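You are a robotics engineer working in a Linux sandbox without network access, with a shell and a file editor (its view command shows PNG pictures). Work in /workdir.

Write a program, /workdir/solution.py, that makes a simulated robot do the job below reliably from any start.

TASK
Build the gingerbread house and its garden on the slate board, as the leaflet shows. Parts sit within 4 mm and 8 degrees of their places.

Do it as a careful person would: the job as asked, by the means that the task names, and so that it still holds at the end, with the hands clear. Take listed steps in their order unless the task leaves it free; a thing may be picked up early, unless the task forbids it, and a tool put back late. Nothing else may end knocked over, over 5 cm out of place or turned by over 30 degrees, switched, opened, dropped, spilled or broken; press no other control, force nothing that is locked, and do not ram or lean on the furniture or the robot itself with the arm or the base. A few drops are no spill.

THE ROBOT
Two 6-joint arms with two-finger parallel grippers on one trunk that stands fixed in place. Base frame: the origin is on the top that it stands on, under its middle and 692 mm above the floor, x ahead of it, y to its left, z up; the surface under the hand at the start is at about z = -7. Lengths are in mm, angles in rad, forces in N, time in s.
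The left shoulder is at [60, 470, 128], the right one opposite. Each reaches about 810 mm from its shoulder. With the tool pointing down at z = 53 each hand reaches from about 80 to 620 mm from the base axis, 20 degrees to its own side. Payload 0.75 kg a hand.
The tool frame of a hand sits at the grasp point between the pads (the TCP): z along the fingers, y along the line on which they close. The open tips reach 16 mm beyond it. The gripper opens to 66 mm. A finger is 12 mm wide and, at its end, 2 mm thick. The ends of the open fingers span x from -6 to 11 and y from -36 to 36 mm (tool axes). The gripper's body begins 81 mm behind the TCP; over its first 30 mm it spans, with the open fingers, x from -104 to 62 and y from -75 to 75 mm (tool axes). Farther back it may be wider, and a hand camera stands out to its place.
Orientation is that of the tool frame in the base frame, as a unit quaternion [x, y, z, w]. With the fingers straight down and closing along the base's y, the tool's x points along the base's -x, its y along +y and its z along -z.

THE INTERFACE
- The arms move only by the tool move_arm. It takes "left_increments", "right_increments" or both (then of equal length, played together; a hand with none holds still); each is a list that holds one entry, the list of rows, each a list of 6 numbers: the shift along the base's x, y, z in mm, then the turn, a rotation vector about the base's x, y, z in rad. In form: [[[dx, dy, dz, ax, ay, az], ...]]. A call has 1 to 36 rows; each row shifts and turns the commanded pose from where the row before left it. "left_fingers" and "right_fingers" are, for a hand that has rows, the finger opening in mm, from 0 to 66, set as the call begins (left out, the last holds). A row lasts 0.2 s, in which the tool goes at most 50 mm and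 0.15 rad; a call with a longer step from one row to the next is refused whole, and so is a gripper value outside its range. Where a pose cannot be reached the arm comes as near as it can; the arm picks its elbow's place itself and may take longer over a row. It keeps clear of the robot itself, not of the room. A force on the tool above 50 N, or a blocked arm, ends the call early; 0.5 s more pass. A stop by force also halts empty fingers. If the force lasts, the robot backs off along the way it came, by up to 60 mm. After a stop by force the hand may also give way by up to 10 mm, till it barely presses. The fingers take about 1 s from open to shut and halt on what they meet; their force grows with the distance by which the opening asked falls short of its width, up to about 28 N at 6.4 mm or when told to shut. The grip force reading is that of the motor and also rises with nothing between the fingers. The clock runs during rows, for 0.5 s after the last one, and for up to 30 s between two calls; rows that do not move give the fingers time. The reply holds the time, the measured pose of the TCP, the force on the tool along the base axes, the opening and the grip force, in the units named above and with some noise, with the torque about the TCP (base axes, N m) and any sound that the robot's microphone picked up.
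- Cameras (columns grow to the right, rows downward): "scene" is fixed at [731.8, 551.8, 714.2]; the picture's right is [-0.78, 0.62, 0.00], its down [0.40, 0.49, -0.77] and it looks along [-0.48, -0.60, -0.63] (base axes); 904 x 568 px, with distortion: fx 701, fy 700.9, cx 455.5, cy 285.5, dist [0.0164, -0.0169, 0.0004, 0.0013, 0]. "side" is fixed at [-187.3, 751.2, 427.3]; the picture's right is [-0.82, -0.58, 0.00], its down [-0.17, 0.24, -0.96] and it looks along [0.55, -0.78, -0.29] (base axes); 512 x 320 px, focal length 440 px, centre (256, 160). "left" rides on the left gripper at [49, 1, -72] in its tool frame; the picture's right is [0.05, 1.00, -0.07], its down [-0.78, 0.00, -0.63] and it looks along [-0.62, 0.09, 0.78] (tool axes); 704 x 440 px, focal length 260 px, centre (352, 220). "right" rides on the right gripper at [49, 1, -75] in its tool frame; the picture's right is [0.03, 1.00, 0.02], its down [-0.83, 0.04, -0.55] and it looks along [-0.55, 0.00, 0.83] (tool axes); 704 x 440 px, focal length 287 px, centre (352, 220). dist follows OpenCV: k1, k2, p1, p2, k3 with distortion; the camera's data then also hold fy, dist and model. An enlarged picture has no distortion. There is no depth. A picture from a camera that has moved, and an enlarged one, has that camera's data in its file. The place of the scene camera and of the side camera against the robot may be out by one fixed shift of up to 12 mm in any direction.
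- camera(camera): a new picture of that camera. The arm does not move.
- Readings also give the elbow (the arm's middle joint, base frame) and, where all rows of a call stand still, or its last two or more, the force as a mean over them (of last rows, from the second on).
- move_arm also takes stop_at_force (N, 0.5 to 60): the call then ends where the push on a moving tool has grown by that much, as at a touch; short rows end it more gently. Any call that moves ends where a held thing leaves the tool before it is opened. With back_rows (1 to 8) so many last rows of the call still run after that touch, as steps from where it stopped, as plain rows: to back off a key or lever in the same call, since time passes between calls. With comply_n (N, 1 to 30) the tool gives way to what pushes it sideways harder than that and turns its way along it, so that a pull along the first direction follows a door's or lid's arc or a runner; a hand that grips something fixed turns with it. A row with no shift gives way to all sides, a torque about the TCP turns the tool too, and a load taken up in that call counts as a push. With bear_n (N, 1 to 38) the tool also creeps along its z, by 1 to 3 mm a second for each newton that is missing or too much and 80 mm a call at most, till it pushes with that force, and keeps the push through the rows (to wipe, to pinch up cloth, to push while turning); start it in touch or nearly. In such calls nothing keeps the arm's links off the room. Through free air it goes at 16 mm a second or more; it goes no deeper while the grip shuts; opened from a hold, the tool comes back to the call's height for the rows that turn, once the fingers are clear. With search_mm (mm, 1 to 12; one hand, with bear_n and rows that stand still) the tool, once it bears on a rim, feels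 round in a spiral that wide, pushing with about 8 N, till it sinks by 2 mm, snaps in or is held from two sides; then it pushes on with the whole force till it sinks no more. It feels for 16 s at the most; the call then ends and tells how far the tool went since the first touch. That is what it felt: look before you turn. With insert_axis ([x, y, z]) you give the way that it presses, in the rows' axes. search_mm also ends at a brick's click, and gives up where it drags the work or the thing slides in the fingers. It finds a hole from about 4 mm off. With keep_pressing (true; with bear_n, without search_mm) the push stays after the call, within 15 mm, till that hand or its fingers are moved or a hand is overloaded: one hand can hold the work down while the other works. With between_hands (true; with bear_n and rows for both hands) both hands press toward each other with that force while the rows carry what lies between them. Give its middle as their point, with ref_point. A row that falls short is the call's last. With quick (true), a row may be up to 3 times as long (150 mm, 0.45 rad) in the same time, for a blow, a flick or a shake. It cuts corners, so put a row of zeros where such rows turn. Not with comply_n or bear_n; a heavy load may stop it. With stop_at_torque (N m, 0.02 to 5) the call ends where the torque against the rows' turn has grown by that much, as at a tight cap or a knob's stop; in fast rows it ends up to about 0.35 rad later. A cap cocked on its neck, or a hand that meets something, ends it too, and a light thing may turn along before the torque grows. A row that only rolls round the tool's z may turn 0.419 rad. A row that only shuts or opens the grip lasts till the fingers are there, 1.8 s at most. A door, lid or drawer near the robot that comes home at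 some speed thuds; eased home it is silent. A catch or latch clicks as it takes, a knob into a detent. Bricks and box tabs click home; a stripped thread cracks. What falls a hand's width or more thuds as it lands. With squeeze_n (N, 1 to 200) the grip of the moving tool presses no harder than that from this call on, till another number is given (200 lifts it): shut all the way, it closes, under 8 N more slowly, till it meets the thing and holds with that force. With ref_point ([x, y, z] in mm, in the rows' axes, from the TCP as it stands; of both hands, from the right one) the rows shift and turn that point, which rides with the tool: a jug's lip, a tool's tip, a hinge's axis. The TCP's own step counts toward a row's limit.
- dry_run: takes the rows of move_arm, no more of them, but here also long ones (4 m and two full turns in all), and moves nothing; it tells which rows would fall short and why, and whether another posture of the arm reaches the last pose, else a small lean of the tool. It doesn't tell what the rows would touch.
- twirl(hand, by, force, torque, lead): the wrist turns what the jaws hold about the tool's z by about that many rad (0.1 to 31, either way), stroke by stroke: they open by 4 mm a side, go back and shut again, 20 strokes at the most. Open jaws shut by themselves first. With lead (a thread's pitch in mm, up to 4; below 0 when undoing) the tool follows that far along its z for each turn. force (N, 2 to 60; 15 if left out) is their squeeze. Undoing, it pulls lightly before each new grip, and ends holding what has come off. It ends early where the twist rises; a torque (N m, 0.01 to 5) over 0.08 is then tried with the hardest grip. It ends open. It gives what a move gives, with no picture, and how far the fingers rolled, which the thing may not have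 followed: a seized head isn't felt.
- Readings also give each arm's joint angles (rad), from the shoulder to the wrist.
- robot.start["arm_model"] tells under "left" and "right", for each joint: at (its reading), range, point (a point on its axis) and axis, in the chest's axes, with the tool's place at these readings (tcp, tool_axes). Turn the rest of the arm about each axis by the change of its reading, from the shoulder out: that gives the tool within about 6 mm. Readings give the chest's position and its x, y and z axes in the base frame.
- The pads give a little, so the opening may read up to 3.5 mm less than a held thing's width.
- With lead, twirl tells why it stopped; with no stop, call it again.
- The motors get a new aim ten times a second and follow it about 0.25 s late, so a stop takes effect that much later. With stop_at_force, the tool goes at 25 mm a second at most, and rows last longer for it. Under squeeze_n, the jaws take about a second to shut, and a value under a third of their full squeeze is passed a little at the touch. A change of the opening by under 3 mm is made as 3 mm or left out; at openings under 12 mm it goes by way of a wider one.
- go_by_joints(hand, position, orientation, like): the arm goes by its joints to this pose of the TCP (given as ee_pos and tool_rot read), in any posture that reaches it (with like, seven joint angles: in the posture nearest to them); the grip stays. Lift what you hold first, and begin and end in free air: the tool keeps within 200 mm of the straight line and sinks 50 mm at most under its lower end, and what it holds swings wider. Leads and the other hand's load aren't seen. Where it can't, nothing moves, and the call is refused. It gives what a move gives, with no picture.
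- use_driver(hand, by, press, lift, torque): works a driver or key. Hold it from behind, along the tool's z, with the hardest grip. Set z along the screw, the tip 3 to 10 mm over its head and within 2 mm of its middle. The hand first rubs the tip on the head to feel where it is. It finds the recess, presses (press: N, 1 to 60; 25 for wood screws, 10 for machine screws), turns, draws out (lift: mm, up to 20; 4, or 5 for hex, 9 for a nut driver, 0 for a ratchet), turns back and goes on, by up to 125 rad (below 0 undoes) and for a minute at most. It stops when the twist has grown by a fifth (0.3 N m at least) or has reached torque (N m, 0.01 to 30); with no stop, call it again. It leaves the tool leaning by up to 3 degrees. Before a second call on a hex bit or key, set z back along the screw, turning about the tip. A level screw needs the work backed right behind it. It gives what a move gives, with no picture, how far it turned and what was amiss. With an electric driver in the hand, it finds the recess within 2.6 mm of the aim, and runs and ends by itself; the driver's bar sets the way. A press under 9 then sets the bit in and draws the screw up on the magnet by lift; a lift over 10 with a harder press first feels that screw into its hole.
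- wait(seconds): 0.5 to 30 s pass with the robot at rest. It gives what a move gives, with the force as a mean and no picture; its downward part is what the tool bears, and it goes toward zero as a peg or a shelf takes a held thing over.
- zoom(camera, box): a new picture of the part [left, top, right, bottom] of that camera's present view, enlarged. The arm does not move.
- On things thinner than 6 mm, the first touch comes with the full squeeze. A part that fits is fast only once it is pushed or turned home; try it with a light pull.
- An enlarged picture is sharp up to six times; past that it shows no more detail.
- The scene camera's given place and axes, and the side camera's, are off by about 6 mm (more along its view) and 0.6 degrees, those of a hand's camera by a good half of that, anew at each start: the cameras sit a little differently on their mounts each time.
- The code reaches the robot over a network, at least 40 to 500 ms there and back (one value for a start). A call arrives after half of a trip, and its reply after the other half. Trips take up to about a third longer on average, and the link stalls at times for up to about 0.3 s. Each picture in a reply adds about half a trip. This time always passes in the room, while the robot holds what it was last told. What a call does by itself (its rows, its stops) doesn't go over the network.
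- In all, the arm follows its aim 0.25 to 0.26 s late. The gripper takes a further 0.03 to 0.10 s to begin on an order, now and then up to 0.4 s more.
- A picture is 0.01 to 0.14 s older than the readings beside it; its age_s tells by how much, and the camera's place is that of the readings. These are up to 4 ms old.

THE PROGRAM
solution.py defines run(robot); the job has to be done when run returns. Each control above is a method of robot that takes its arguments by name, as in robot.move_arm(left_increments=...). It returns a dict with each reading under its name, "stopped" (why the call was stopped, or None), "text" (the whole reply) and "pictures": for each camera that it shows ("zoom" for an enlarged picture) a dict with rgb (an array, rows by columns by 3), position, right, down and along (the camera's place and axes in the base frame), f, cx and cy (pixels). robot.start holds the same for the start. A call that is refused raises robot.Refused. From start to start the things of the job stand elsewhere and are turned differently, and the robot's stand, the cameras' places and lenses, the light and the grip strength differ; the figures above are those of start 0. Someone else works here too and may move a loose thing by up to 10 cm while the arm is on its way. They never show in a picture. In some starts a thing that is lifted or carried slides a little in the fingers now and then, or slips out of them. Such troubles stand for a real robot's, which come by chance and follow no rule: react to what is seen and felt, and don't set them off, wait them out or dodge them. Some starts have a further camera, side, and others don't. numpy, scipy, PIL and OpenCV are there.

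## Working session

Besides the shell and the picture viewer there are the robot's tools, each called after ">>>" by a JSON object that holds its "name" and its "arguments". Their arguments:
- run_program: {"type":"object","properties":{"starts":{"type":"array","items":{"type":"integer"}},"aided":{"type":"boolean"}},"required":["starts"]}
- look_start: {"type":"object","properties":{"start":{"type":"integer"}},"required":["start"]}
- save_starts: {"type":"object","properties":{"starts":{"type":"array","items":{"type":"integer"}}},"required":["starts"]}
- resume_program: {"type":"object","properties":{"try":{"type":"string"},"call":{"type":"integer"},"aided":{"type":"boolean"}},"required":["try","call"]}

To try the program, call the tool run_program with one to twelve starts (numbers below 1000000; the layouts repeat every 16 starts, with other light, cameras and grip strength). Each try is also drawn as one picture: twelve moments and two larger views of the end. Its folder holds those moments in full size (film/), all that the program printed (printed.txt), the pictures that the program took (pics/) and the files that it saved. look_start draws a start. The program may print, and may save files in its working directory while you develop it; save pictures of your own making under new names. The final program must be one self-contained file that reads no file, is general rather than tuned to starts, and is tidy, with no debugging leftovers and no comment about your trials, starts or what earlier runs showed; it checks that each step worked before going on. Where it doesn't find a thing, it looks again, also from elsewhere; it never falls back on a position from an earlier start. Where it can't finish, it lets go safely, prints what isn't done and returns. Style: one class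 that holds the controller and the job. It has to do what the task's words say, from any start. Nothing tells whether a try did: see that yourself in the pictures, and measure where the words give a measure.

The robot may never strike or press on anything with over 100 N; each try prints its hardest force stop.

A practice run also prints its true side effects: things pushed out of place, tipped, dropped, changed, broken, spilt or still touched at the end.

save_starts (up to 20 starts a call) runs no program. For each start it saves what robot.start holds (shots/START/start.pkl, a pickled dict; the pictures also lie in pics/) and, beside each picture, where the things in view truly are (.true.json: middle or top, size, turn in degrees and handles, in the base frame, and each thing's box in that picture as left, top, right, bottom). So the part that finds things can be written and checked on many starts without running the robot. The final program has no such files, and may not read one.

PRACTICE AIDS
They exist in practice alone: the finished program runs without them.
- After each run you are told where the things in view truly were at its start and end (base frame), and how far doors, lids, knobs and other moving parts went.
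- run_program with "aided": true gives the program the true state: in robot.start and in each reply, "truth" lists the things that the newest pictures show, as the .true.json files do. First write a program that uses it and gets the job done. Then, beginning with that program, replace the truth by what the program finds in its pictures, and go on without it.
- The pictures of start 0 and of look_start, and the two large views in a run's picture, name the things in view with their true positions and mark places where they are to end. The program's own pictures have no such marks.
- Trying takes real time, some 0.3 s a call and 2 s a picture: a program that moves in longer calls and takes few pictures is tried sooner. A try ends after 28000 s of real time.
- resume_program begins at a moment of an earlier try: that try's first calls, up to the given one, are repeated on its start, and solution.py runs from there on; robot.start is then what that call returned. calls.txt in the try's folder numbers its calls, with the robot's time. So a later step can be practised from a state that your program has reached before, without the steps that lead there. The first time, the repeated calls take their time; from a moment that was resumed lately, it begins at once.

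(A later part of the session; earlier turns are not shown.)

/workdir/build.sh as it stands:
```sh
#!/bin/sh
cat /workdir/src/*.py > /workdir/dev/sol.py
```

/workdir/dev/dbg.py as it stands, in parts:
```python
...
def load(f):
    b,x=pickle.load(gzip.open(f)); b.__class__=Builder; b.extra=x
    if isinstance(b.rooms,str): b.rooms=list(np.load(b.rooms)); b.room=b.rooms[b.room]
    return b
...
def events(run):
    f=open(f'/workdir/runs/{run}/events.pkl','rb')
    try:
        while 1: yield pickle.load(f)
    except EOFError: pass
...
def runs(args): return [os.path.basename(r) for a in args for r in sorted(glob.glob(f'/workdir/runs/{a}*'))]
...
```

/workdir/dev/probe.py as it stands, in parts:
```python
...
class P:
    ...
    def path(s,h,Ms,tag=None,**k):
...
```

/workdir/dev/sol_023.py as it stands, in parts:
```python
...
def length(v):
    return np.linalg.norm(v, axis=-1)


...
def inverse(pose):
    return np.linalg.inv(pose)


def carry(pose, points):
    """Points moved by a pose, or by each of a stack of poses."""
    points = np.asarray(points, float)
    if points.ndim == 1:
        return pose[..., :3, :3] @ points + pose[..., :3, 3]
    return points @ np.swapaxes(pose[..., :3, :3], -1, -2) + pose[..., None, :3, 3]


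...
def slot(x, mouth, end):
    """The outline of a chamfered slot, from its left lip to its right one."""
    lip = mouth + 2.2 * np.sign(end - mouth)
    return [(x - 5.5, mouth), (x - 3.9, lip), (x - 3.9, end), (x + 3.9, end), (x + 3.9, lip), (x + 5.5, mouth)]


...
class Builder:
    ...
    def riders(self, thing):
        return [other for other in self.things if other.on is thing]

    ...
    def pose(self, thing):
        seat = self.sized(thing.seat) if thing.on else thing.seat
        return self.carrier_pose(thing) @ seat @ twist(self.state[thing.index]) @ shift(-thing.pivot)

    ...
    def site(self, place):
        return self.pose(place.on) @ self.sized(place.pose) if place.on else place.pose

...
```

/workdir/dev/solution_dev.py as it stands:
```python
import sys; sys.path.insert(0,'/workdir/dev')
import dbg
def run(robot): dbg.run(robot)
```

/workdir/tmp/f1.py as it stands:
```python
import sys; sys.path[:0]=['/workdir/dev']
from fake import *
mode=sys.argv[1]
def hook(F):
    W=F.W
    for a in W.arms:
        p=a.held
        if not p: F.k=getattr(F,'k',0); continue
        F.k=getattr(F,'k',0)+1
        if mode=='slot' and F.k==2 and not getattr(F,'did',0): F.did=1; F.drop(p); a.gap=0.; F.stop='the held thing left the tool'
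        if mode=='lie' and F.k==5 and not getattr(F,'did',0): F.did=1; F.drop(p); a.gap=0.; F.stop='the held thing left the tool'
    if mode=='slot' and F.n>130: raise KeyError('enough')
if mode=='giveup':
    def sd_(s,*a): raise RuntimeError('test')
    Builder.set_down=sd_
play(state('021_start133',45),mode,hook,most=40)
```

>>> {"name": "run_program", "arguments": {"starts": [96,97,98,99,100,101,102,103,106,107], "aided": true}}

```text
start 96: the program ran to its end; ended at 374 s after 248 calls; force stops 0; side effects: none; picture: runs/029_start96/film.png
truly, at the start (base frame, mm): slate board middle [302.0, -55.0, 2.0], turned -90.0 degrees; gingerbread side wall middle [154.0, 290.0, 45.0], turned 91.0 degrees; gingerbread side wall middle [278.0, 291.0, 45.0], turned -89.0 degrees; gingerbread gable middle [237.0, 291.0, 71.0], turned 91.0 degrees; gingerbread gable middle [361.0, 292.0, 71.0], turned 91.0 degrees; gingerbread lower tree half middle [415.0, -312.0, 47.0], turned 96.0 degrees; gingerbread lower tree half middle [454.0, -309.0, 47.0], turned -84.0 degrees; gingerbread upper tree half middle [339.0, -320.0, 47.0], turned 96.0 degrees; gingerbread upper tree half middle [377.0, -316.0, 47.0], turned -84.0 degrees; gingerbread fence middle [223.0, -331.0, 26.0], turned 96.0 degrees; gingerbread fence middle [262.0, -327.0, 26.0], turned 96.0 degrees; gingerbread toadstool middle [300.0, -324.0, 29.0], turned 96.0 degrees; gingerbread roof panel middle [195.0, 290.0, 49.0], turned 91.0 degrees; gingerbread roof panel middle [319.0, 292.0, 49.0], turned -89.0 degrees; candy stick middle [177.0, -188.0, 8.0], turned -159.0 degrees; coconut milk tin middle [478.0, 174.0, 43.0], turned -137.0 degrees
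truly, at the end (base frame, mm): slate board middle [302.0, -55.0, 2.0], turned -90.0 degrees; gingerbread side wall middle [441.0, 476.0, 31.0], turned 90.0 degrees; gingerbread side wall middle [449.0, 478.0, 31.0], turned -90.0 degrees; gingerbread gable middle [460.0, 451.0, 58.0], turned 90.0 degrees; gingerbread gable middle [360.0, 294.0, 71.0], turned 91.0 degrees; gingerbread lower tree half middle [87.0, -127.0, 3.0], turned 98.0 degrees; gingerbread lower tree half middle [171.0, 75.0, 4.0], turned -86.0 degrees; gingerbread upper tree half middle [337.0, -320.0, 47.0], turned 96.0 degrees; gingerbread upper tree half middle [374.0, -314.0, 47.0], turned -85.0 degrees; gingerbread fence middle [150.0, -112.0, -4.0], turned 93.0 degrees; gingerbread fence middle [99.0, -124.0, -4.0], turned 96.0 degrees; gingerbread toadstool middle [298.0, -324.0, 29.0], turned 96.0 degrees; gingerbread roof panel middle [190.0, 294.0, 49.0], turned 90.0 degrees; gingerbread roof panel middle [318.0, 292.0, 49.0], turned -90.0 degrees; candy stick middle [177.0, -188.0, 8.0], turned -159.0 degrees; narrow biscuit rack middle [337.0, -320.0, 6.0], turned -84.0 degrees
KeyError('done')
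real 359 cpu 33 open 14

start 97: the program ran to its end; ended at 255 s after 182 calls; force stops 0; side effects: none; picture: runs/029_start97/film.png
truly, at the start (base frame, mm): slate board middle [323.0, 74.0, 3.0], turned -96.0 degrees; gingerbread side wall middle [269.0, 426.0, 49.0], turned 109.0 degrees; gingerbread side wall middle [312.0, 440.0, 49.0], turned 109.0 degrees; gingerbread gable middle [439.0, 483.0, 78.0], turned 109.0 degrees; gingerbread gable middle [482.0, 497.0, 78.0], turned 109.0 degrees; gingerbread lower tree half middle [304.0, -214.0, 51.0], turned 94.0 degrees; gingerbread lower tree half middle [387.0, -208.0, 51.0], turned -86.0 degrees; gingerbread upper tree half middle [346.0, -211.0, 51.0], turned -86.0 degrees; gingerbread upper tree half middle [429.0, -205.0, 51.0], turned 94.0 degrees; gingerbread fence middle [179.0, -223.0, 28.0], turned 94.0 degrees; gingerbread fence middle [221.0, -220.0, 28.0], turned 94.0 degrees; gingerbread toadstool middle [262.0, -217.0, 32.0], turned 94.0 degrees; gingerbread roof panel middle [354.0, 454.0, 53.0], turned 109.0 degrees; gingerbread roof panel middle [397.0, 468.0, 53.0], turned 109.0 degrees; candy stick middle [358.0, -346.0, -1.0], turned 20.0 degrees; narrow biscuit rack middle [304.0, -214.0, 7.0], turned -86.0 degrees
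truly, at the end (base frame, mm): slate board middle [323.0, 74.0, 3.0], turned -96.0 degrees; gingerbread side wall middle [269.0, 425.0, 49.0], turned 109.0 degrees; gingerbread side wall middle [312.0, 440.0, 49.0], turned 109.0 degrees; gingerbread gable middle [440.0, 482.0, 78.0], turned 109.0 degrees; gingerbread gable middle [482.0, 497.0, 78.0], turned 109.0 degrees; gingerbread lower tree half middle [304.0, -214.0, 51.0], turned 94.0 degrees; gingerbread lower tree half middle [390.0, -202.0, 51.0], turned -86.0 degrees; gingerbread upper tree half middle [346.0, -211.0, 51.0], turned -86.0 degrees; gingerbread upper tree half middle [429.0, -205.0, 51.0], turned 94.0 degrees; gingerbread fence middle [122.0, 17.0, 14.0], turned 94.0 degrees; gingerbread fence middle [130.0, -83.0, 14.0], turned 94.0 degrees; gingerbread toadstool middle [251.0, -441.0, -4.0], turned 93.0 degrees; gingerbread roof panel middle [354.0, 454.0, 53.0], turned 109.0 degrees; gingerbread roof panel middle [397.0, 468.0, 53.0], turned 109.0 degrees; candy stick middle [358.0, -346.0, -1.0], turned 20.0 degrees; stick rest middle [340.0, -295.0, 5.0], turned -84.0 degrees
KeyError('done')
real 279 cpu 34 open 14

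start 98: the program ran to its end; ended at 293 s after 197 calls; force stops 0; side effects: none; picture: runs/029_start98/film.png
truly, at the start (base frame, mm): slate board middle [335.0, -97.0, 2.0], turned 159.0 degrees; gingerbread side wall middle [262.0, -391.0, 46.0], turned 92.0 degrees; gingerbread side wall middle [304.0, -389.0, 46.0], turned 91.0 degrees; gingerbread gable middle [346.0, -388.0, 73.0], turned 92.0 degrees; gingerbread gable middle [430.0, -385.0, 73.0], turned 92.0 degrees; gingerbread lower tree half middle [423.0, 180.0, 48.0], turned 103.0 degrees; gingerbread lower tree half middle [538.0, 205.0, 48.0], turned -77.0 degrees; gingerbread upper tree half middle [461.0, 188.0, 48.0], turned 103.0 degrees; gingerbread upper tree half middle [500.0, 197.0, 48.0], turned -77.0 degrees; gingerbread fence middle [308.0, 154.0, 26.0], turned 103.0 degrees; gingerbread fence middle [346.0, 163.0, 26.0], turned 103.0 degrees; gingerbread toadstool middle [385.0, 171.0, 30.0], turned 103.0 degrees; gingerbread roof panel middle [472.0, -384.0, 50.0], turned 92.0 degrees; gingerbread roof panel middle [388.0, -387.0, 50.0], turned 92.0 degrees; candy stick middle [64.0, -285.0, -1.0], turned 176.0 degrees; narrow biscuit rack middle [423.0, 180.0, 7.0], turned -77.0 degrees
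truly, at the end (base frame, mm): slate board middle [335.0, -97.0, 2.0], turned 159.0 degrees; gingerbread side wall middle [262.0, -391.0, 46.0], turned 92.0 degrees; gingerbread side wall middle [303.0, -390.0, 46.0], turned 92.0 degrees; gingerbread gable middle [346.0, -388.0, 73.0], turned 92.0 degrees; gingerbread gable middle [439.0, -384.0, 72.0], turned 92.0 degrees; gingerbread lower tree half middle [425.0, 172.0, 48.0], turned 103.0 degrees; gingerbread lower tree half middle [537.0, 209.0, 48.0], turned -78.0 degrees; gingerbread upper tree half middle [462.0, 188.0, 48.0], turned 103.0 degrees; gingerbread upper tree half middle [500.0, 197.0, 48.0], turned -77.0 degrees; gingerbread fence middle [309.0, 152.0, 26.0], turned 103.0 degrees; gingerbread fence middle [347.0, 163.0, 26.0], turned 103.0 degrees; gingerbread toadstool middle [288.0, 327.0, -4.0], turned 102.0 degrees; gingerbread roof panel middle [472.0, -384.0, 50.0], turned 92.0 degrees; gingerbread roof panel middle [388.0, -387.0, 50.0], turned 92.0 degrees; candy stick middle [64.0, -285.0, -1.0], turned 176.0 degrees; wide biscuit rack middle [367.0, -387.0, 7.0], turned -88.0 degrees
KeyError('done')
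real 294 cpu 30 open 14

start 99: the program ran to its end; ended at 382 s after 265 calls; force stops 0; side effects: none; picture: runs/029_start99/film.png
truly, at the start (base frame, mm): slate board middle [233.0, -8.0, 9.0], turned 91.0 degrees; gingerbread side wall middle [158.0, 234.0, 53.0], turned 117.0 degrees; gingerbread side wall middle [196.0, 253.0, 53.0], turned 117.0 degrees; gingerbread gable middle [308.0, 311.0, 80.0], turned 117.0 degrees; gingerbread gable middle [345.0, 331.0, 80.0], turned 117.0 degrees; gingerbread lower tree half middle [333.0, -259.0, 55.0], turned 96.0 degrees; gingerbread lower tree half middle [450.0, -246.0, 55.0], turned 96.0 degrees; gingerbread upper tree half middle [411.0, -250.0, 55.0], turned 96.0 degrees; gingerbread upper tree half middle [372.0, -255.0, 55.0], turned 96.0 degrees; gingerbread fence middle [216.0, -272.0, 33.0], turned 96.0 degrees; gingerbread fence middle [255.0, -268.0, 33.0], turned 96.0 degrees; gingerbread toadstool middle [294.0, -263.0, 36.0], turned 96.0 degrees; gingerbread roof panel middle [233.0, 272.0, 57.0], turned 117.0 degrees; gingerbread roof panel middle [271.0, 292.0, 57.0], turned 117.0 degrees; candy stick middle [278.0, -420.0, 6.0], turned 8.0 degrees; narrow biscuit rack middle [333.0, -259.0, 13.0], turned -84.0 degrees
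truly, at the end (base frame, mm): slate board middle [233.0, -8.0, 9.0], turned 91.0 degrees; gingerbread side wall middle [477.0, 340.0, 39.0], turned 118.0 degrees; gingerbread side wall middle [224.0, 3.0, 28.0], turned 109.0 degrees; gingerbread gable middle [308.0, 311.0, 80.0], turned 117.0 degrees; gingerbread gable middle [339.0, 327.0, 79.0], turned 117.0 degrees; gingerbread lower tree half middle [189.0, 63.0, 13.0], turned 75.0 degrees; gingerbread lower tree half middle [175.0, -7.0, 21.0], turned 92.0 degrees; gingerbread upper tree half middle [411.0, -252.0, 55.0], turned 96.0 degrees; gingerbread upper tree half middle [197.0, -5.0, 25.0], turned 93.0 degrees; gingerbread fence middle [294.0, -90.0, 22.0], turned -13.0 degrees; gingerbread fence middle [243.0, -17.0, 13.0], turned 65.0 degrees; gingerbread toadstool middle [167.0, -6.0, 13.0], turned 25.0 degrees; gingerbread roof panel middle [233.0, 272.0, 57.0], turned 117.0 degrees; gingerbread roof panel middle [271.0, 292.0, 57.0], turned 117.0 degrees; candy stick middle [278.0, -420.0, 6.0], turned 8.0 degrees; stick rest middle [296.0, -346.0, 13.0], turned -81.0 degrees
KeyError('done')
real 370 cpu 33 open 14

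start 100: the program ran to its end; ended at 404 s after 240 calls; force stops 0; side effects: none; picture: runs/029_start100/film.png
truly, at the start (base frame, mm): slate board middle [245.0, 96.0, 1.0], turned 98.0 degrees; gingerbread side wall middle [345.0, 401.0, 47.0], turned -73.0 degrees; gingerbread side wall middle [260.0, 376.0, 47.0], turned 107.0 degrees; gingerbread gable middle [387.0, 414.0, 75.0], turned 107.0 degrees; gingerbread gable middle [430.0, 426.0, 75.0], turned 107.0 degrees; gingerbread lower tree half middle [399.0, -222.0, 49.0], turned 89.0 degrees; gingerbread lower tree half middle [358.0, -221.0, 49.0], turned 89.0 degrees; gingerbread upper tree half middle [316.0, -220.0, 49.0], turned 89.0 degrees; gingerbread upper tree half middle [440.0, -222.0, 49.0], turned 89.0 degrees; gingerbread fence middle [193.0, -218.0, 26.0], turned 89.0 degrees; gingerbread fence middle [234.0, -219.0, 26.0], turned 89.0 degrees; gingerbread toadstool middle [275.0, -219.0, 30.0], turned 89.0 degrees; gingerbread roof panel middle [302.0, 388.0, 51.0], turned 107.0 degrees; gingerbread roof panel middle [217.0, 363.0, 51.0], turned -73.0 degrees; candy stick middle [216.0, -344.0, -3.0], turned -31.0 degrees; narrow biscuit rack middle [316.0, -220.0, 5.0], turned -91.0 degrees
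truly, at the end (base frame, mm): slate board middle [245.0, 96.0, 1.0], turned 98.0 degrees; gingerbread side wall middle [211.0, 95.0, 11.0], turned -73.0 degrees; gingerbread side wall middle [200.0, 88.0, 4.0], turned 107.0 degrees; gingerbread gable middle [315.0, 147.0, 14.0], turned 106.0 degrees; gingerbread gable middle [422.0, 424.0, 75.0], turned 107.0 degrees; gingerbread lower tree half middle [399.0, -222.0, 49.0], turned 89.0 degrees; gingerbread lower tree half middle [358.0, -223.0, 49.0], turned 90.0 degrees; gingerbread upper tree half middle [316.0, -220.0, 49.0], turned 89.0 degrees; gingerbread upper tree half middle [440.0, -222.0, 49.0], turned 89.0 degrees; gingerbread fence middle [193.0, -218.0, 26.0], turned 89.0 degrees; gingerbread fence middle [234.0, -218.0, 26.0], turned 89.0 degrees; gingerbread toadstool middle [227.0, -454.0, -5.0], turned 88.0 degrees; gingerbread roof panel middle [303.0, 387.0, 51.0], turned 107.0 degrees; gingerbread roof panel middle [279.0, 119.0, 21.0], turned -69.0 degrees; candy stick middle [216.0, -344.0, -3.0], turned -31.0 degrees; wide biscuit rack middle [323.0, 395.0, 5.0], turned -73.0 degrees
KeyError('done')
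real 363 cpu 32 open 14

start 101: the program ran to its end; ended at 347 s after 227 calls; force stops 0; side effects: none; picture: runs/029_start101/film.png
truly, at the start (base frame, mm): slate board middle [301.0, -78.0, 4.0], turned -73.0 degrees; gingerbread side wall middle [129.0, 252.0, 48.0], turned 80.0 degrees; gingerbread side wall middle [170.0, 245.0, 48.0], turned 80.0 degrees; gingerbread gable middle [294.0, 223.0, 74.0], turned 80.0 degrees; gingerbread gable middle [335.0, 216.0, 74.0], turned 80.0 degrees; gingerbread lower tree half middle [350.0, -330.0, 50.0], turned 95.0 degrees; gingerbread lower tree half middle [466.0, -319.0, 50.0], turned -85.0 degrees; gingerbread upper tree half middle [428.0, -323.0, 50.0], turned 95.0 degrees; gingerbread upper tree half middle [389.0, -326.0, 50.0], turned -85.0 degrees; gingerbread fence middle [234.0, -340.0, 28.0], turned 95.0 degrees; gingerbread fence middle [273.0, -337.0, 28.0], turned 95.0 degrees; gingerbread toadstool middle [311.0, -316.0, 32.0], turned 95.0 degrees; gingerbread roof panel middle [211.0, 238.0, 52.0], turned 80.0 degrees; gingerbread roof panel middle [252.0, 231.0, 52.0], turned 80.0 degrees; candy stick middle [127.0, -272.0, 1.0], turned -8.0 degrees; rooibos box middle [539.0, -30.0, 50.0], turned 121.0 degrees
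truly, at the end (base frame, mm): slate board middle [301.0, -78.0, 4.0], turned -73.0 degrees; gingerbread side wall middle [355.0, 458.0, 34.0], turned 80.0 degrees; gingerbread side wall middle [173.0, 245.0, 45.0], turned 80.0 degrees; gingerbread gable middle [294.0, 223.0, 74.0], turned 80.0 degrees; gingerbread gable middle [335.0, 216.0, 74.0], turned 80.0 degrees; gingerbread lower tree half middle [350.0, -320.0, 50.0], turned 95.0 degrees; gingerbread lower tree half middle [462.0, -321.0, 50.0], turned -85.0 degrees; gingerbread upper tree half middle [428.0, -323.0, 50.0], turned 95.0 degrees; gingerbread upper tree half middle [390.0, -326.0, 50.0], turned -85.0 degrees; gingerbread fence middle [150.0, -223.0, 15.0], turned 95.0 degrees; gingerbread fence middle [155.0, -187.0, 15.0], turned 101.0 degrees; gingerbread toadstool middle [207.0, -304.0, 18.0], turned 111.0 degrees; gingerbread roof panel middle [211.0, 238.0, 52.0], turned 80.0 degrees; gingerbread roof panel middle [253.0, 231.0, 52.0], turned 80.0 degrees; candy stick middle [126.0, -278.0, 1.0], turned -8.0 degrees; hob cream bottle middle [381.0, -458.0, 110.0], turned 82.0 degrees
KeyError('done')
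real 341 cpu 32 open 14

start 102: the program ran to its end; ended at 369 s after 219 calls; force stops 0; side effects: none; picture: runs/029_start102/film.png
truly, at the start (base frame, mm): slate board middle [233.0, 16.0, -1.0], turned -87.0 degrees; gingerbread side wall middle [230.0, 277.0, 41.0], turned -82.0 degrees; gingerbread side wall middle [270.0, 283.0, 41.0], turned 98.0 degrees; gingerbread gable middle [310.0, 288.0, 67.0], turned 98.0 degrees; gingerbread gable middle [150.0, 266.0, 67.0], turned -82.0 degrees; gingerbread lower tree half middle [309.0, -231.0, 43.0], turned 99.0 degrees; gingerbread lower tree half middle [346.0, -225.0, 43.0], turned 99.0 degrees; gingerbread upper tree half middle [383.0, -218.0, 43.0], turned 99.0 degrees; gingerbread upper tree half middle [420.0, -212.0, 43.0], turned 99.0 degrees; gingerbread fence middle [198.0, -249.0, 22.0], turned 99.0 degrees; gingerbread fence middle [235.0, -243.0, 22.0], turned 99.0 degrees; gingerbread toadstool middle [272.0, -237.0, 25.0], turned 99.0 degrees; gingerbread roof panel middle [351.0, 294.0, 45.0], turned 98.0 degrees; gingerbread roof panel middle [190.0, 272.0, 45.0], turned 98.0 degrees; candy stick middle [306.0, -312.0, -4.0], turned -180.0 degrees; narrow biscuit rack middle [309.0, -231.0, 3.0], turned -81.0 degrees
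truly, at the end (base frame, mm): slate board middle [233.0, 16.0, -1.0], turned -87.0 degrees; gingerbread side wall middle [204.0, 19.0, 13.0], turned -86.0 degrees; gingerbread side wall middle [287.0, 296.0, 41.0], turned 101.0 degrees; gingerbread gable middle [221.0, 23.0, 16.0], turned 93.0 degrees; gingerbread gable middle [261.0, 15.0, 15.0], turned -86.0 degrees; gingerbread lower tree half middle [309.0, -231.0, 43.0], turned 99.0 degrees; gingerbread lower tree half middle [346.0, -225.0, 43.0], turned 99.0 degrees; gingerbread upper tree half middle [383.0, -219.0, 43.0], turned 99.0 degrees; gingerbread upper tree half middle [421.0, -219.0, 43.0], turned 98.0 degrees; gingerbread fence middle [197.0, -249.0, 22.0], turned 99.0 degrees; gingerbread fence middle [234.0, -243.0, 22.0], turned 99.0 degrees; gingerbread toadstool middle [271.0, -236.0, 25.0], turned 100.0 degrees; gingerbread roof panel middle [371.0, 312.0, 45.0], turned 101.0 degrees; gingerbread roof panel middle [215.0, 283.0, 45.0], turned 101.0 degrees; candy stick middle [306.0, -312.0, -4.0], turned -180.0 degrees; stick rest middle [324.0, -367.0, 3.0], turned 47.0 degrees
KeyError('done')
real 350 cpu 31 open 14

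start 103: the program ran to its end; ended at 270 s after 152 calls; force stops 0; side effects: none; picture: runs/029_start103/film.png
truly, at the start (base frame, mm): slate board middle [298.0, -59.0, 5.0], turned 175.0 degrees; gingerbread side wall middle [273.0, 297.0, 48.0], turned 73.0 degrees; gingerbread side wall middle [390.0, 260.0, 48.0], turned 73.0 degrees; gingerbread gable middle [429.0, 248.0, 74.0], turned 73.0 degrees; gingerbread gable middle [468.0, 236.0, 74.0], turned 73.0 degrees; gingerbread lower tree half middle [450.0, -314.0, 50.0], turned 72.0 degrees; gingerbread lower tree half middle [413.0, -303.0, 50.0], turned 72.0 degrees; gingerbread upper tree half middle [377.0, -291.0, 50.0], turned 72.0 degrees; gingerbread upper tree half middle [486.0, -326.0, 50.0], turned 72.0 degrees; gingerbread fence middle [268.0, -257.0, 29.0], turned 72.0 degrees; gingerbread fence middle [304.0, -268.0, 29.0], turned 72.0 degrees; gingerbread toadstool middle [341.0, -280.0, 32.0], turned 72.0 degrees; gingerbread roof panel middle [351.0, 272.0, 52.0], turned 73.0 degrees; gingerbread roof panel middle [312.0, 285.0, 52.0], turned 73.0 degrees; candy stick middle [143.0, -289.0, 2.0], turned 31.0 degrees; narrow biscuit rack middle [377.0, -291.0, 10.0], turned -108.0 degrees
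truly, at the end (base frame, mm): slate board middle [298.0, -59.0, 5.0], turned 175.0 degrees; gingerbread side wall middle [97.0, 263.0, 0.0], turned 73.0 degrees; gingerbread side wall middle [394.0, 260.0, 48.0], turned 73.0 degrees; gingerbread gable middle [429.0, 248.0, 74.0], turned 73.0 degrees; gingerbread gable middle [468.0, 236.0, 74.0], turned 73.0 degrees; gingerbread lower tree half middle [449.0, -314.0, 50.0], turned 72.0 degrees; gingerbread lower tree half middle [413.0, -303.0, 50.0], turned 72.0 degrees; gingerbread upper tree half middle [377.0, -291.0, 50.0], turned 72.0 degrees; gingerbread upper tree half middle [486.0, -326.0, 50.0], turned 72.0 degrees; gingerbread fence middle [268.0, -257.0, 29.0], turned 72.0 degrees; gingerbread fence middle [304.0, -268.0, 29.0], turned 72.0 degrees; gingerbread toadstool middle [371.0, -187.0, 17.0], turned -95.0 degrees; gingerbread roof panel middle [351.0, 272.0, 52.0], turned 73.0 degrees; gingerbread roof panel middle [312.0, 285.0, 52.0], turned 73.0 degrees; candy stick middle [143.0, -289.0, 2.0], turned 31.0 degrees; pepper mill middle [347.0, 458.0, 89.0], turned -110.0 degrees
KeyError('done')
real 268 cpu 27 open 14

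start 106: the program ran to its end; ended at 332 s after 232 calls; force stops 0; side effects: none; picture: runs/029_start106/film.png
truly, at the start (base frame, mm): slate board middle [335.0, -4.0, 0.0], turned -174.0 degrees; gingerbread side wall middle [311.0, -316.0, 47.0], turned 108.0 degrees; gingerbread side wall middle [353.0, -302.0, 47.0], turned -72.0 degrees; gingerbread gable middle [481.0, -262.0, 75.0], turned 108.0 degrees; gingerbread gable middle [523.0, -248.0, 75.0], turned 108.0 degrees; gingerbread lower tree half middle [269.0, 314.0, 49.0], turned 94.0 degrees; gingerbread lower tree half middle [310.0, 317.0, 49.0], turned 94.0 degrees; gingerbread upper tree half middle [352.0, 319.0, 49.0], turned 94.0 degrees; gingerbread upper tree half middle [393.0, 322.0, 49.0], turned 94.0 degrees; gingerbread fence middle [144.0, 306.0, 26.0], turned 94.0 degrees; gingerbread fence middle [186.0, 308.0, 26.0], turned 94.0 degrees; gingerbread toadstool middle [227.0, 311.0, 29.0], turned -84.0 degrees; gingerbread roof panel middle [396.0, -289.0, 51.0], turned 108.0 degrees; gingerbread roof panel middle [438.0, -275.0, 51.0], turned -72.0 degrees; candy stick middle [280.0, -454.0, -3.0], turned 17.0 degrees; wide biscuit rack middle [417.0, -282.0, 5.0], turned -72.0 degrees
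truly, at the end (base frame, mm): slate board middle [335.0, -4.0, 0.0], turned -174.0 degrees; gingerbread side wall middle [310.0, -316.0, 47.0], turned 108.0 degrees; gingerbread side wall middle [353.0, -304.0, 47.0], turned -72.0 degrees; gingerbread gable middle [488.0, -260.0, 75.0], turned 108.0 degrees; gingerbread gable middle [523.0, -248.0, 75.0], turned 108.0 degrees; gingerbread lower tree half middle [269.0, 314.0, 49.0], turned 94.0 degrees; gingerbread lower tree half middle [126.0, -104.0, 13.0], turned -85.0 degrees; gingerbread upper tree half middle [352.0, 319.0, 49.0], turned 94.0 degrees; gingerbread upper tree half middle [393.0, 320.0, 49.0], turned 94.0 degrees; gingerbread fence middle [121.0, 150.0, 11.0], turned 93.0 degrees; gingerbread fence middle [186.0, 313.0, 26.0], turned 95.0 degrees; gingerbread toadstool middle [114.0, 120.0, 11.0], turned -84.0 degrees; gingerbread roof panel middle [395.0, -289.0, 51.0], turned 108.0 degrees; gingerbread roof panel middle [438.0, -275.0, 51.0], turned -72.0 degrees; candy stick middle [280.0, -454.0, -3.0], turned 17.0 degrees; narrow biscuit rack middle [269.0, 314.0, 5.0], turned -86.0 degrees
KeyError('done')
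real 333 cpu 32 open 14

start 107: the program ran to its end; ended at 400 s after 214 calls; force stops 0; side effects: none; picture: runs/029_start107/film.png
truly, at the start (base frame, mm): slate board middle [279.0, -49.0, 9.0], turned -100.0 degrees; gingerbread side wall middle [185.0, 270.0, 53.0], turned 85.0 degrees; gingerbread side wall middle [227.0, 266.0, 53.0], turned 85.0 degrees; gingerbread gable middle [353.0, 255.0, 80.0], turned 85.0 degrees; gingerbread gable middle [395.0, 251.0, 80.0], turned 85.0 degrees; gingerbread lower tree half middle [386.0, -337.0, 55.0], turned 77.0 degrees; gingerbread lower tree half middle [349.0, -328.0, 55.0], turned 76.0 degrees; gingerbread upper tree half middle [424.0, -347.0, 55.0], turned 76.0 degrees; gingerbread upper tree half middle [311.0, -318.0, 55.0], turned 76.0 degrees; gingerbread fence middle [197.0, -289.0, 33.0], turned 76.0 degrees; gingerbread fence middle [235.0, -299.0, 33.0], turned 76.0 degrees; gingerbread toadstool middle [273.0, -309.0, 36.0], turned 76.0 degrees; gingerbread roof panel middle [269.0, 262.0, 57.0], turned 85.0 degrees; gingerbread roof panel middle [311.0, 259.0, 57.0], turned 85.0 degrees; candy stick middle [395.0, -460.0, 6.0], turned -63.0 degrees; narrow biscuit rack middle [311.0, -318.0, 14.0], turned -104.0 degrees
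truly, at the end (base frame, mm): slate board middle [279.0, -49.0, 9.0], turned -100.0 degrees; gingerbread side wall middle [186.0, 277.0, 53.0], turned 85.0 degrees; gingerbread side wall middle [455.0, 458.0, 39.0], turned 85.0 degrees; gingerbread gable middle [353.0, 255.0, 80.0], turned 85.0 degrees; gingerbread gable middle [395.0, 251.0, 80.0], turned 85.0 degrees; gingerbread lower tree half middle [171.0, 72.0, 17.0], turned 152.0 degrees; gingerbread lower tree half middle [348.0, -326.0, 55.0], turned 76.0 degrees; gingerbread upper tree half middle [424.0, -347.0, 55.0], turned 76.0 degrees; gingerbread upper tree half middle [310.0, -318.0, 55.0], turned 76.0 degrees; gingerbread fence middle [254.0, -52.0, 18.0], turned 81.0 degrees; gingerbread fence middle [298.0, -66.0, 13.0], turned 79.0 degrees; gingerbread toadstool middle [269.0, -322.0, 33.0], turned 76.0 degrees; gingerbread roof panel middle [269.0, 262.0, 57.0], turned 85.0 degrees; gingerbread roof panel middle [311.0, 259.0, 57.0], turned 85.0 degrees; candy stick middle [395.0, -460.0, 6.0], turned -63.0 degrees; narrow biscuit rack middle [310.0, -318.0, 14.0], turned -104.0 degrees
KeyError('done')
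real 360 cpu 31 open 14
```

```bash
cd /workdir && cp dev/sol_023.py solution.py && cat > tmp/d1.py <<'EOF'
import sys; sys.path[:0]=['/workdir/dev']
from dbg import *
np.set_printoptions(precision=0,suppress=True)
for r in runs(['029']):
    ev=[e for e in events(r) if e['name']=='look']
    for f in sorted(glob.glob(f'/workdir/runs/{r}/st_*fallen.gz')):
        b=load(f); i,P=b.extra; part=b.parts[i]; ns={n for _,n,_ in P}; site=b.site(part.slot)
        T=[t for e in ev if set(e['shots'].values())&ns for t in e['truth'] if part.kind in str(t.get('name',t))]
        if not T: print(r,part.kind,'none'); continue
        t=min(T,key=lambda t:length((np.array(t['centre'])-site[:3,3])[:2]))
        nb=sorted(int(round((p.seat[1,3]-part.slot.pose[1,3])/41)) for p in b.riders(part.slot.on))
        print(r,f.split('st_')[-1][:4],'%-16s'%part.kind,carry(inverse(site),t['centre']),'tilt',t.get('tilt'),'yaw %.0f'%((t['yaw']-np.degrees(np.arctan2(site[1,0],site[0,0]))+90)%180-90),'slot %.0f'%part.slot.pose[1,3],nb)
print(t)
EOF
python3 tmp/d1.py; grep -h ERR runs/029*/log.txt
```

```text
029_start100 0078 fence            [-2.  5. 19.] tilt 0 yaw -0 slot 80 [-5, -4, -3, -2, 1]
029_start100 0101 lower tree half  [-5.  4. 43.] tilt 1 yaw 1 slot -40 [-2, -1, 1, 4]
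029_start100 0173 gable            [-1. 11. 68.] tilt 8 yaw 0 slot -107 [3, 5]
029_start100 0212 roof panel       [-2.  3. 44.] tilt 0 yaw 0 slot 22 []
029_start101 0112 lower tree half  [-4.  8. 42.] tilt 9 yaw -0 slot -120 [1, 2, 3]
029_start101 0137 lower tree half  [ 8.  3. 42.] tilt 0 yaw -0 slot 0 [-2, -1]
029_start101 0175 side wall        [ 0. -0. 40.] tilt 0 yaw -0 slot 64 [-4, -3, -2, -1]
029_start101 0199 gable            [-1.  0. 66.] tilt 0 yaw -0 slot -108 [1, 2, 3]
029_start102 0062 toadstool        [-1.  2. 22.] tilt 0 yaw 0 slot 40 [-4, -3, -2, -1, 1, 2]
029_start102 0085 upper tree half  [-10.   2.  39.] tilt 0 yaw -2 slot -120 [1, 2, 3, 5, 6]
029_start102 0168 roof panel       [-1. -2. 40.] tilt 0 yaw -0 slot 65 [-4]
029_start102 0191 roof panel       [-4. -4. 40.] tilt 0 yaw -1 slot -108 []
029_start103 0062 toadstool        [97.  2.  6.] tilt 101 yaw 13 slot 40 [-4, -3, -2, -1, 1, 2]
029_start103 0085 lower tree half  [ 1.  3. 39.] tilt 0 yaw -0 slot -80 [-1, 1, 2, 4, 5]
029_start103 0124 side wall        [ 3.  1. 37.] tilt 7 yaw 1 slot -22 [-2, -1, 1, 2]
029_start106 0134 lower tree half  [ 2.  5. 44.] tilt 0 yaw 0 slot 0 [-3, -2]
029_start106 0157 upper tree half  [-0.  5. 44.] tilt 0 yaw 0 slot -120 [1]
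029_start106 0180 side wall        [-0.  6. 42.] tilt 0 yaw 1 slot 64 [-4, -3, -2, -1, 1]
029_start106 0204 gable            [ 1. -3. 70.] tilt 8 yaw 0 slot -65 [-1, 1, 2, 4]
029_start107 0123 lower tree half  [-1.  2. 41.] tilt 0 yaw -0 slot -40 [-2, 1]
029_start107 0161 side wall        [ 1.  1. 39.] tilt 0 yaw -1 slot 108 [-5, -4, -3, -2]
029_start107 0186 gable            [-0. -1. 66.] tilt 0 yaw -0 slot -107 [1, 2, 3]
029_start96 0128 upper tree half  [ 3.  2. 41.] tilt 1 yaw -1 slot -40 [1, 2]
029_start96 0197 gable            [ 3.  3. 65.] tilt 0 yaw 1 slot -107 [1, 4]
029_start96 0220 roof panel       [ 3.  7. 42.] tilt 7 yaw -0 slot 65 [-3]
029_start97 0106 lower tree half  [ 7.  3. 44.] tilt 5 yaw -0 slot -80 [-1, 1, 2]
029_start97 0130 side wall        [ 5.  5. 42.] tilt 0 yaw 0 slot 108 [-5, -4, -3, -2, -1]
029_start97 0154 gable            [ 5.  4. 71.] tilt 0 yaw 1 slot -64 [-1, 1, 2, 3]
029_start98 0076 fence            [-4. -3. 20.] tilt 0 yaw 1 slot 120 [-6, -5, -4, -3, -1]
029_start98 0099 lower tree half  [-8. -3. 42.] tilt 0 yaw 1 slot 0 [-3, -2, -1, 2]
029_start98 0122 lower tree half  [ 4. -3. 42.] tilt 0 yaw -0 slot -120 [1, 2, 5]
029_start98 0146 side wall        [-2. -6. 40.] tilt 0 yaw 1 slot 64 [-4, -3, -2, -1, 1]
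029_start98 0169 gable            [  0. -16.  66.] tilt 9 yaw 1 slot -65 [-1, 1, 2, 4]
029_start99 0158 upper tree half  [-2. -4. 42.] tilt 0 yaw -0 slot -80 []
029_start99 0213 gable            [-2.  3. 65.] tilt 8 yaw -0 slot -107 [1, 2, 3]
029_start99 0237 roof panel       [-2. -4. 43.] tilt 0 yaw -0 slot 21 [-2, -1]
{'name': 'gingerbread roof panel', 'centre': [233.0, 272.0, 57.0], 'size': [137.0, 7.0, 86.0], 'yaw': 117.0, 'tilt': 0, 'foot_top_z': [13.0, 100.0]}
 113   195   24 ERR tuple index out of range
  80   119   24 ERR an arm was stopped: out of reach
  52   103   21 ERR tuple index out of range
  42    66   19 ERR an arm was stopped: out of reach
```

```bash
cd /workdir && ./build.sh && python3 tmp/f1.py slot | tail -5 && cp dev/solution_dev.py solution.py
```

```text
51 Trouble: an arm was stopped: the held thing left the tool
KeyError('enough')
real 44 cpu 44 open 13
slot calls 131 off: ['fence', 'fence', 'lower tree half', 'lower tree half', 'upper tree half', 'upper tree half', 'side wall', 'side wall', 'gable', 'gable', 'roof panel', 'roof panel', 'candy stick']
```

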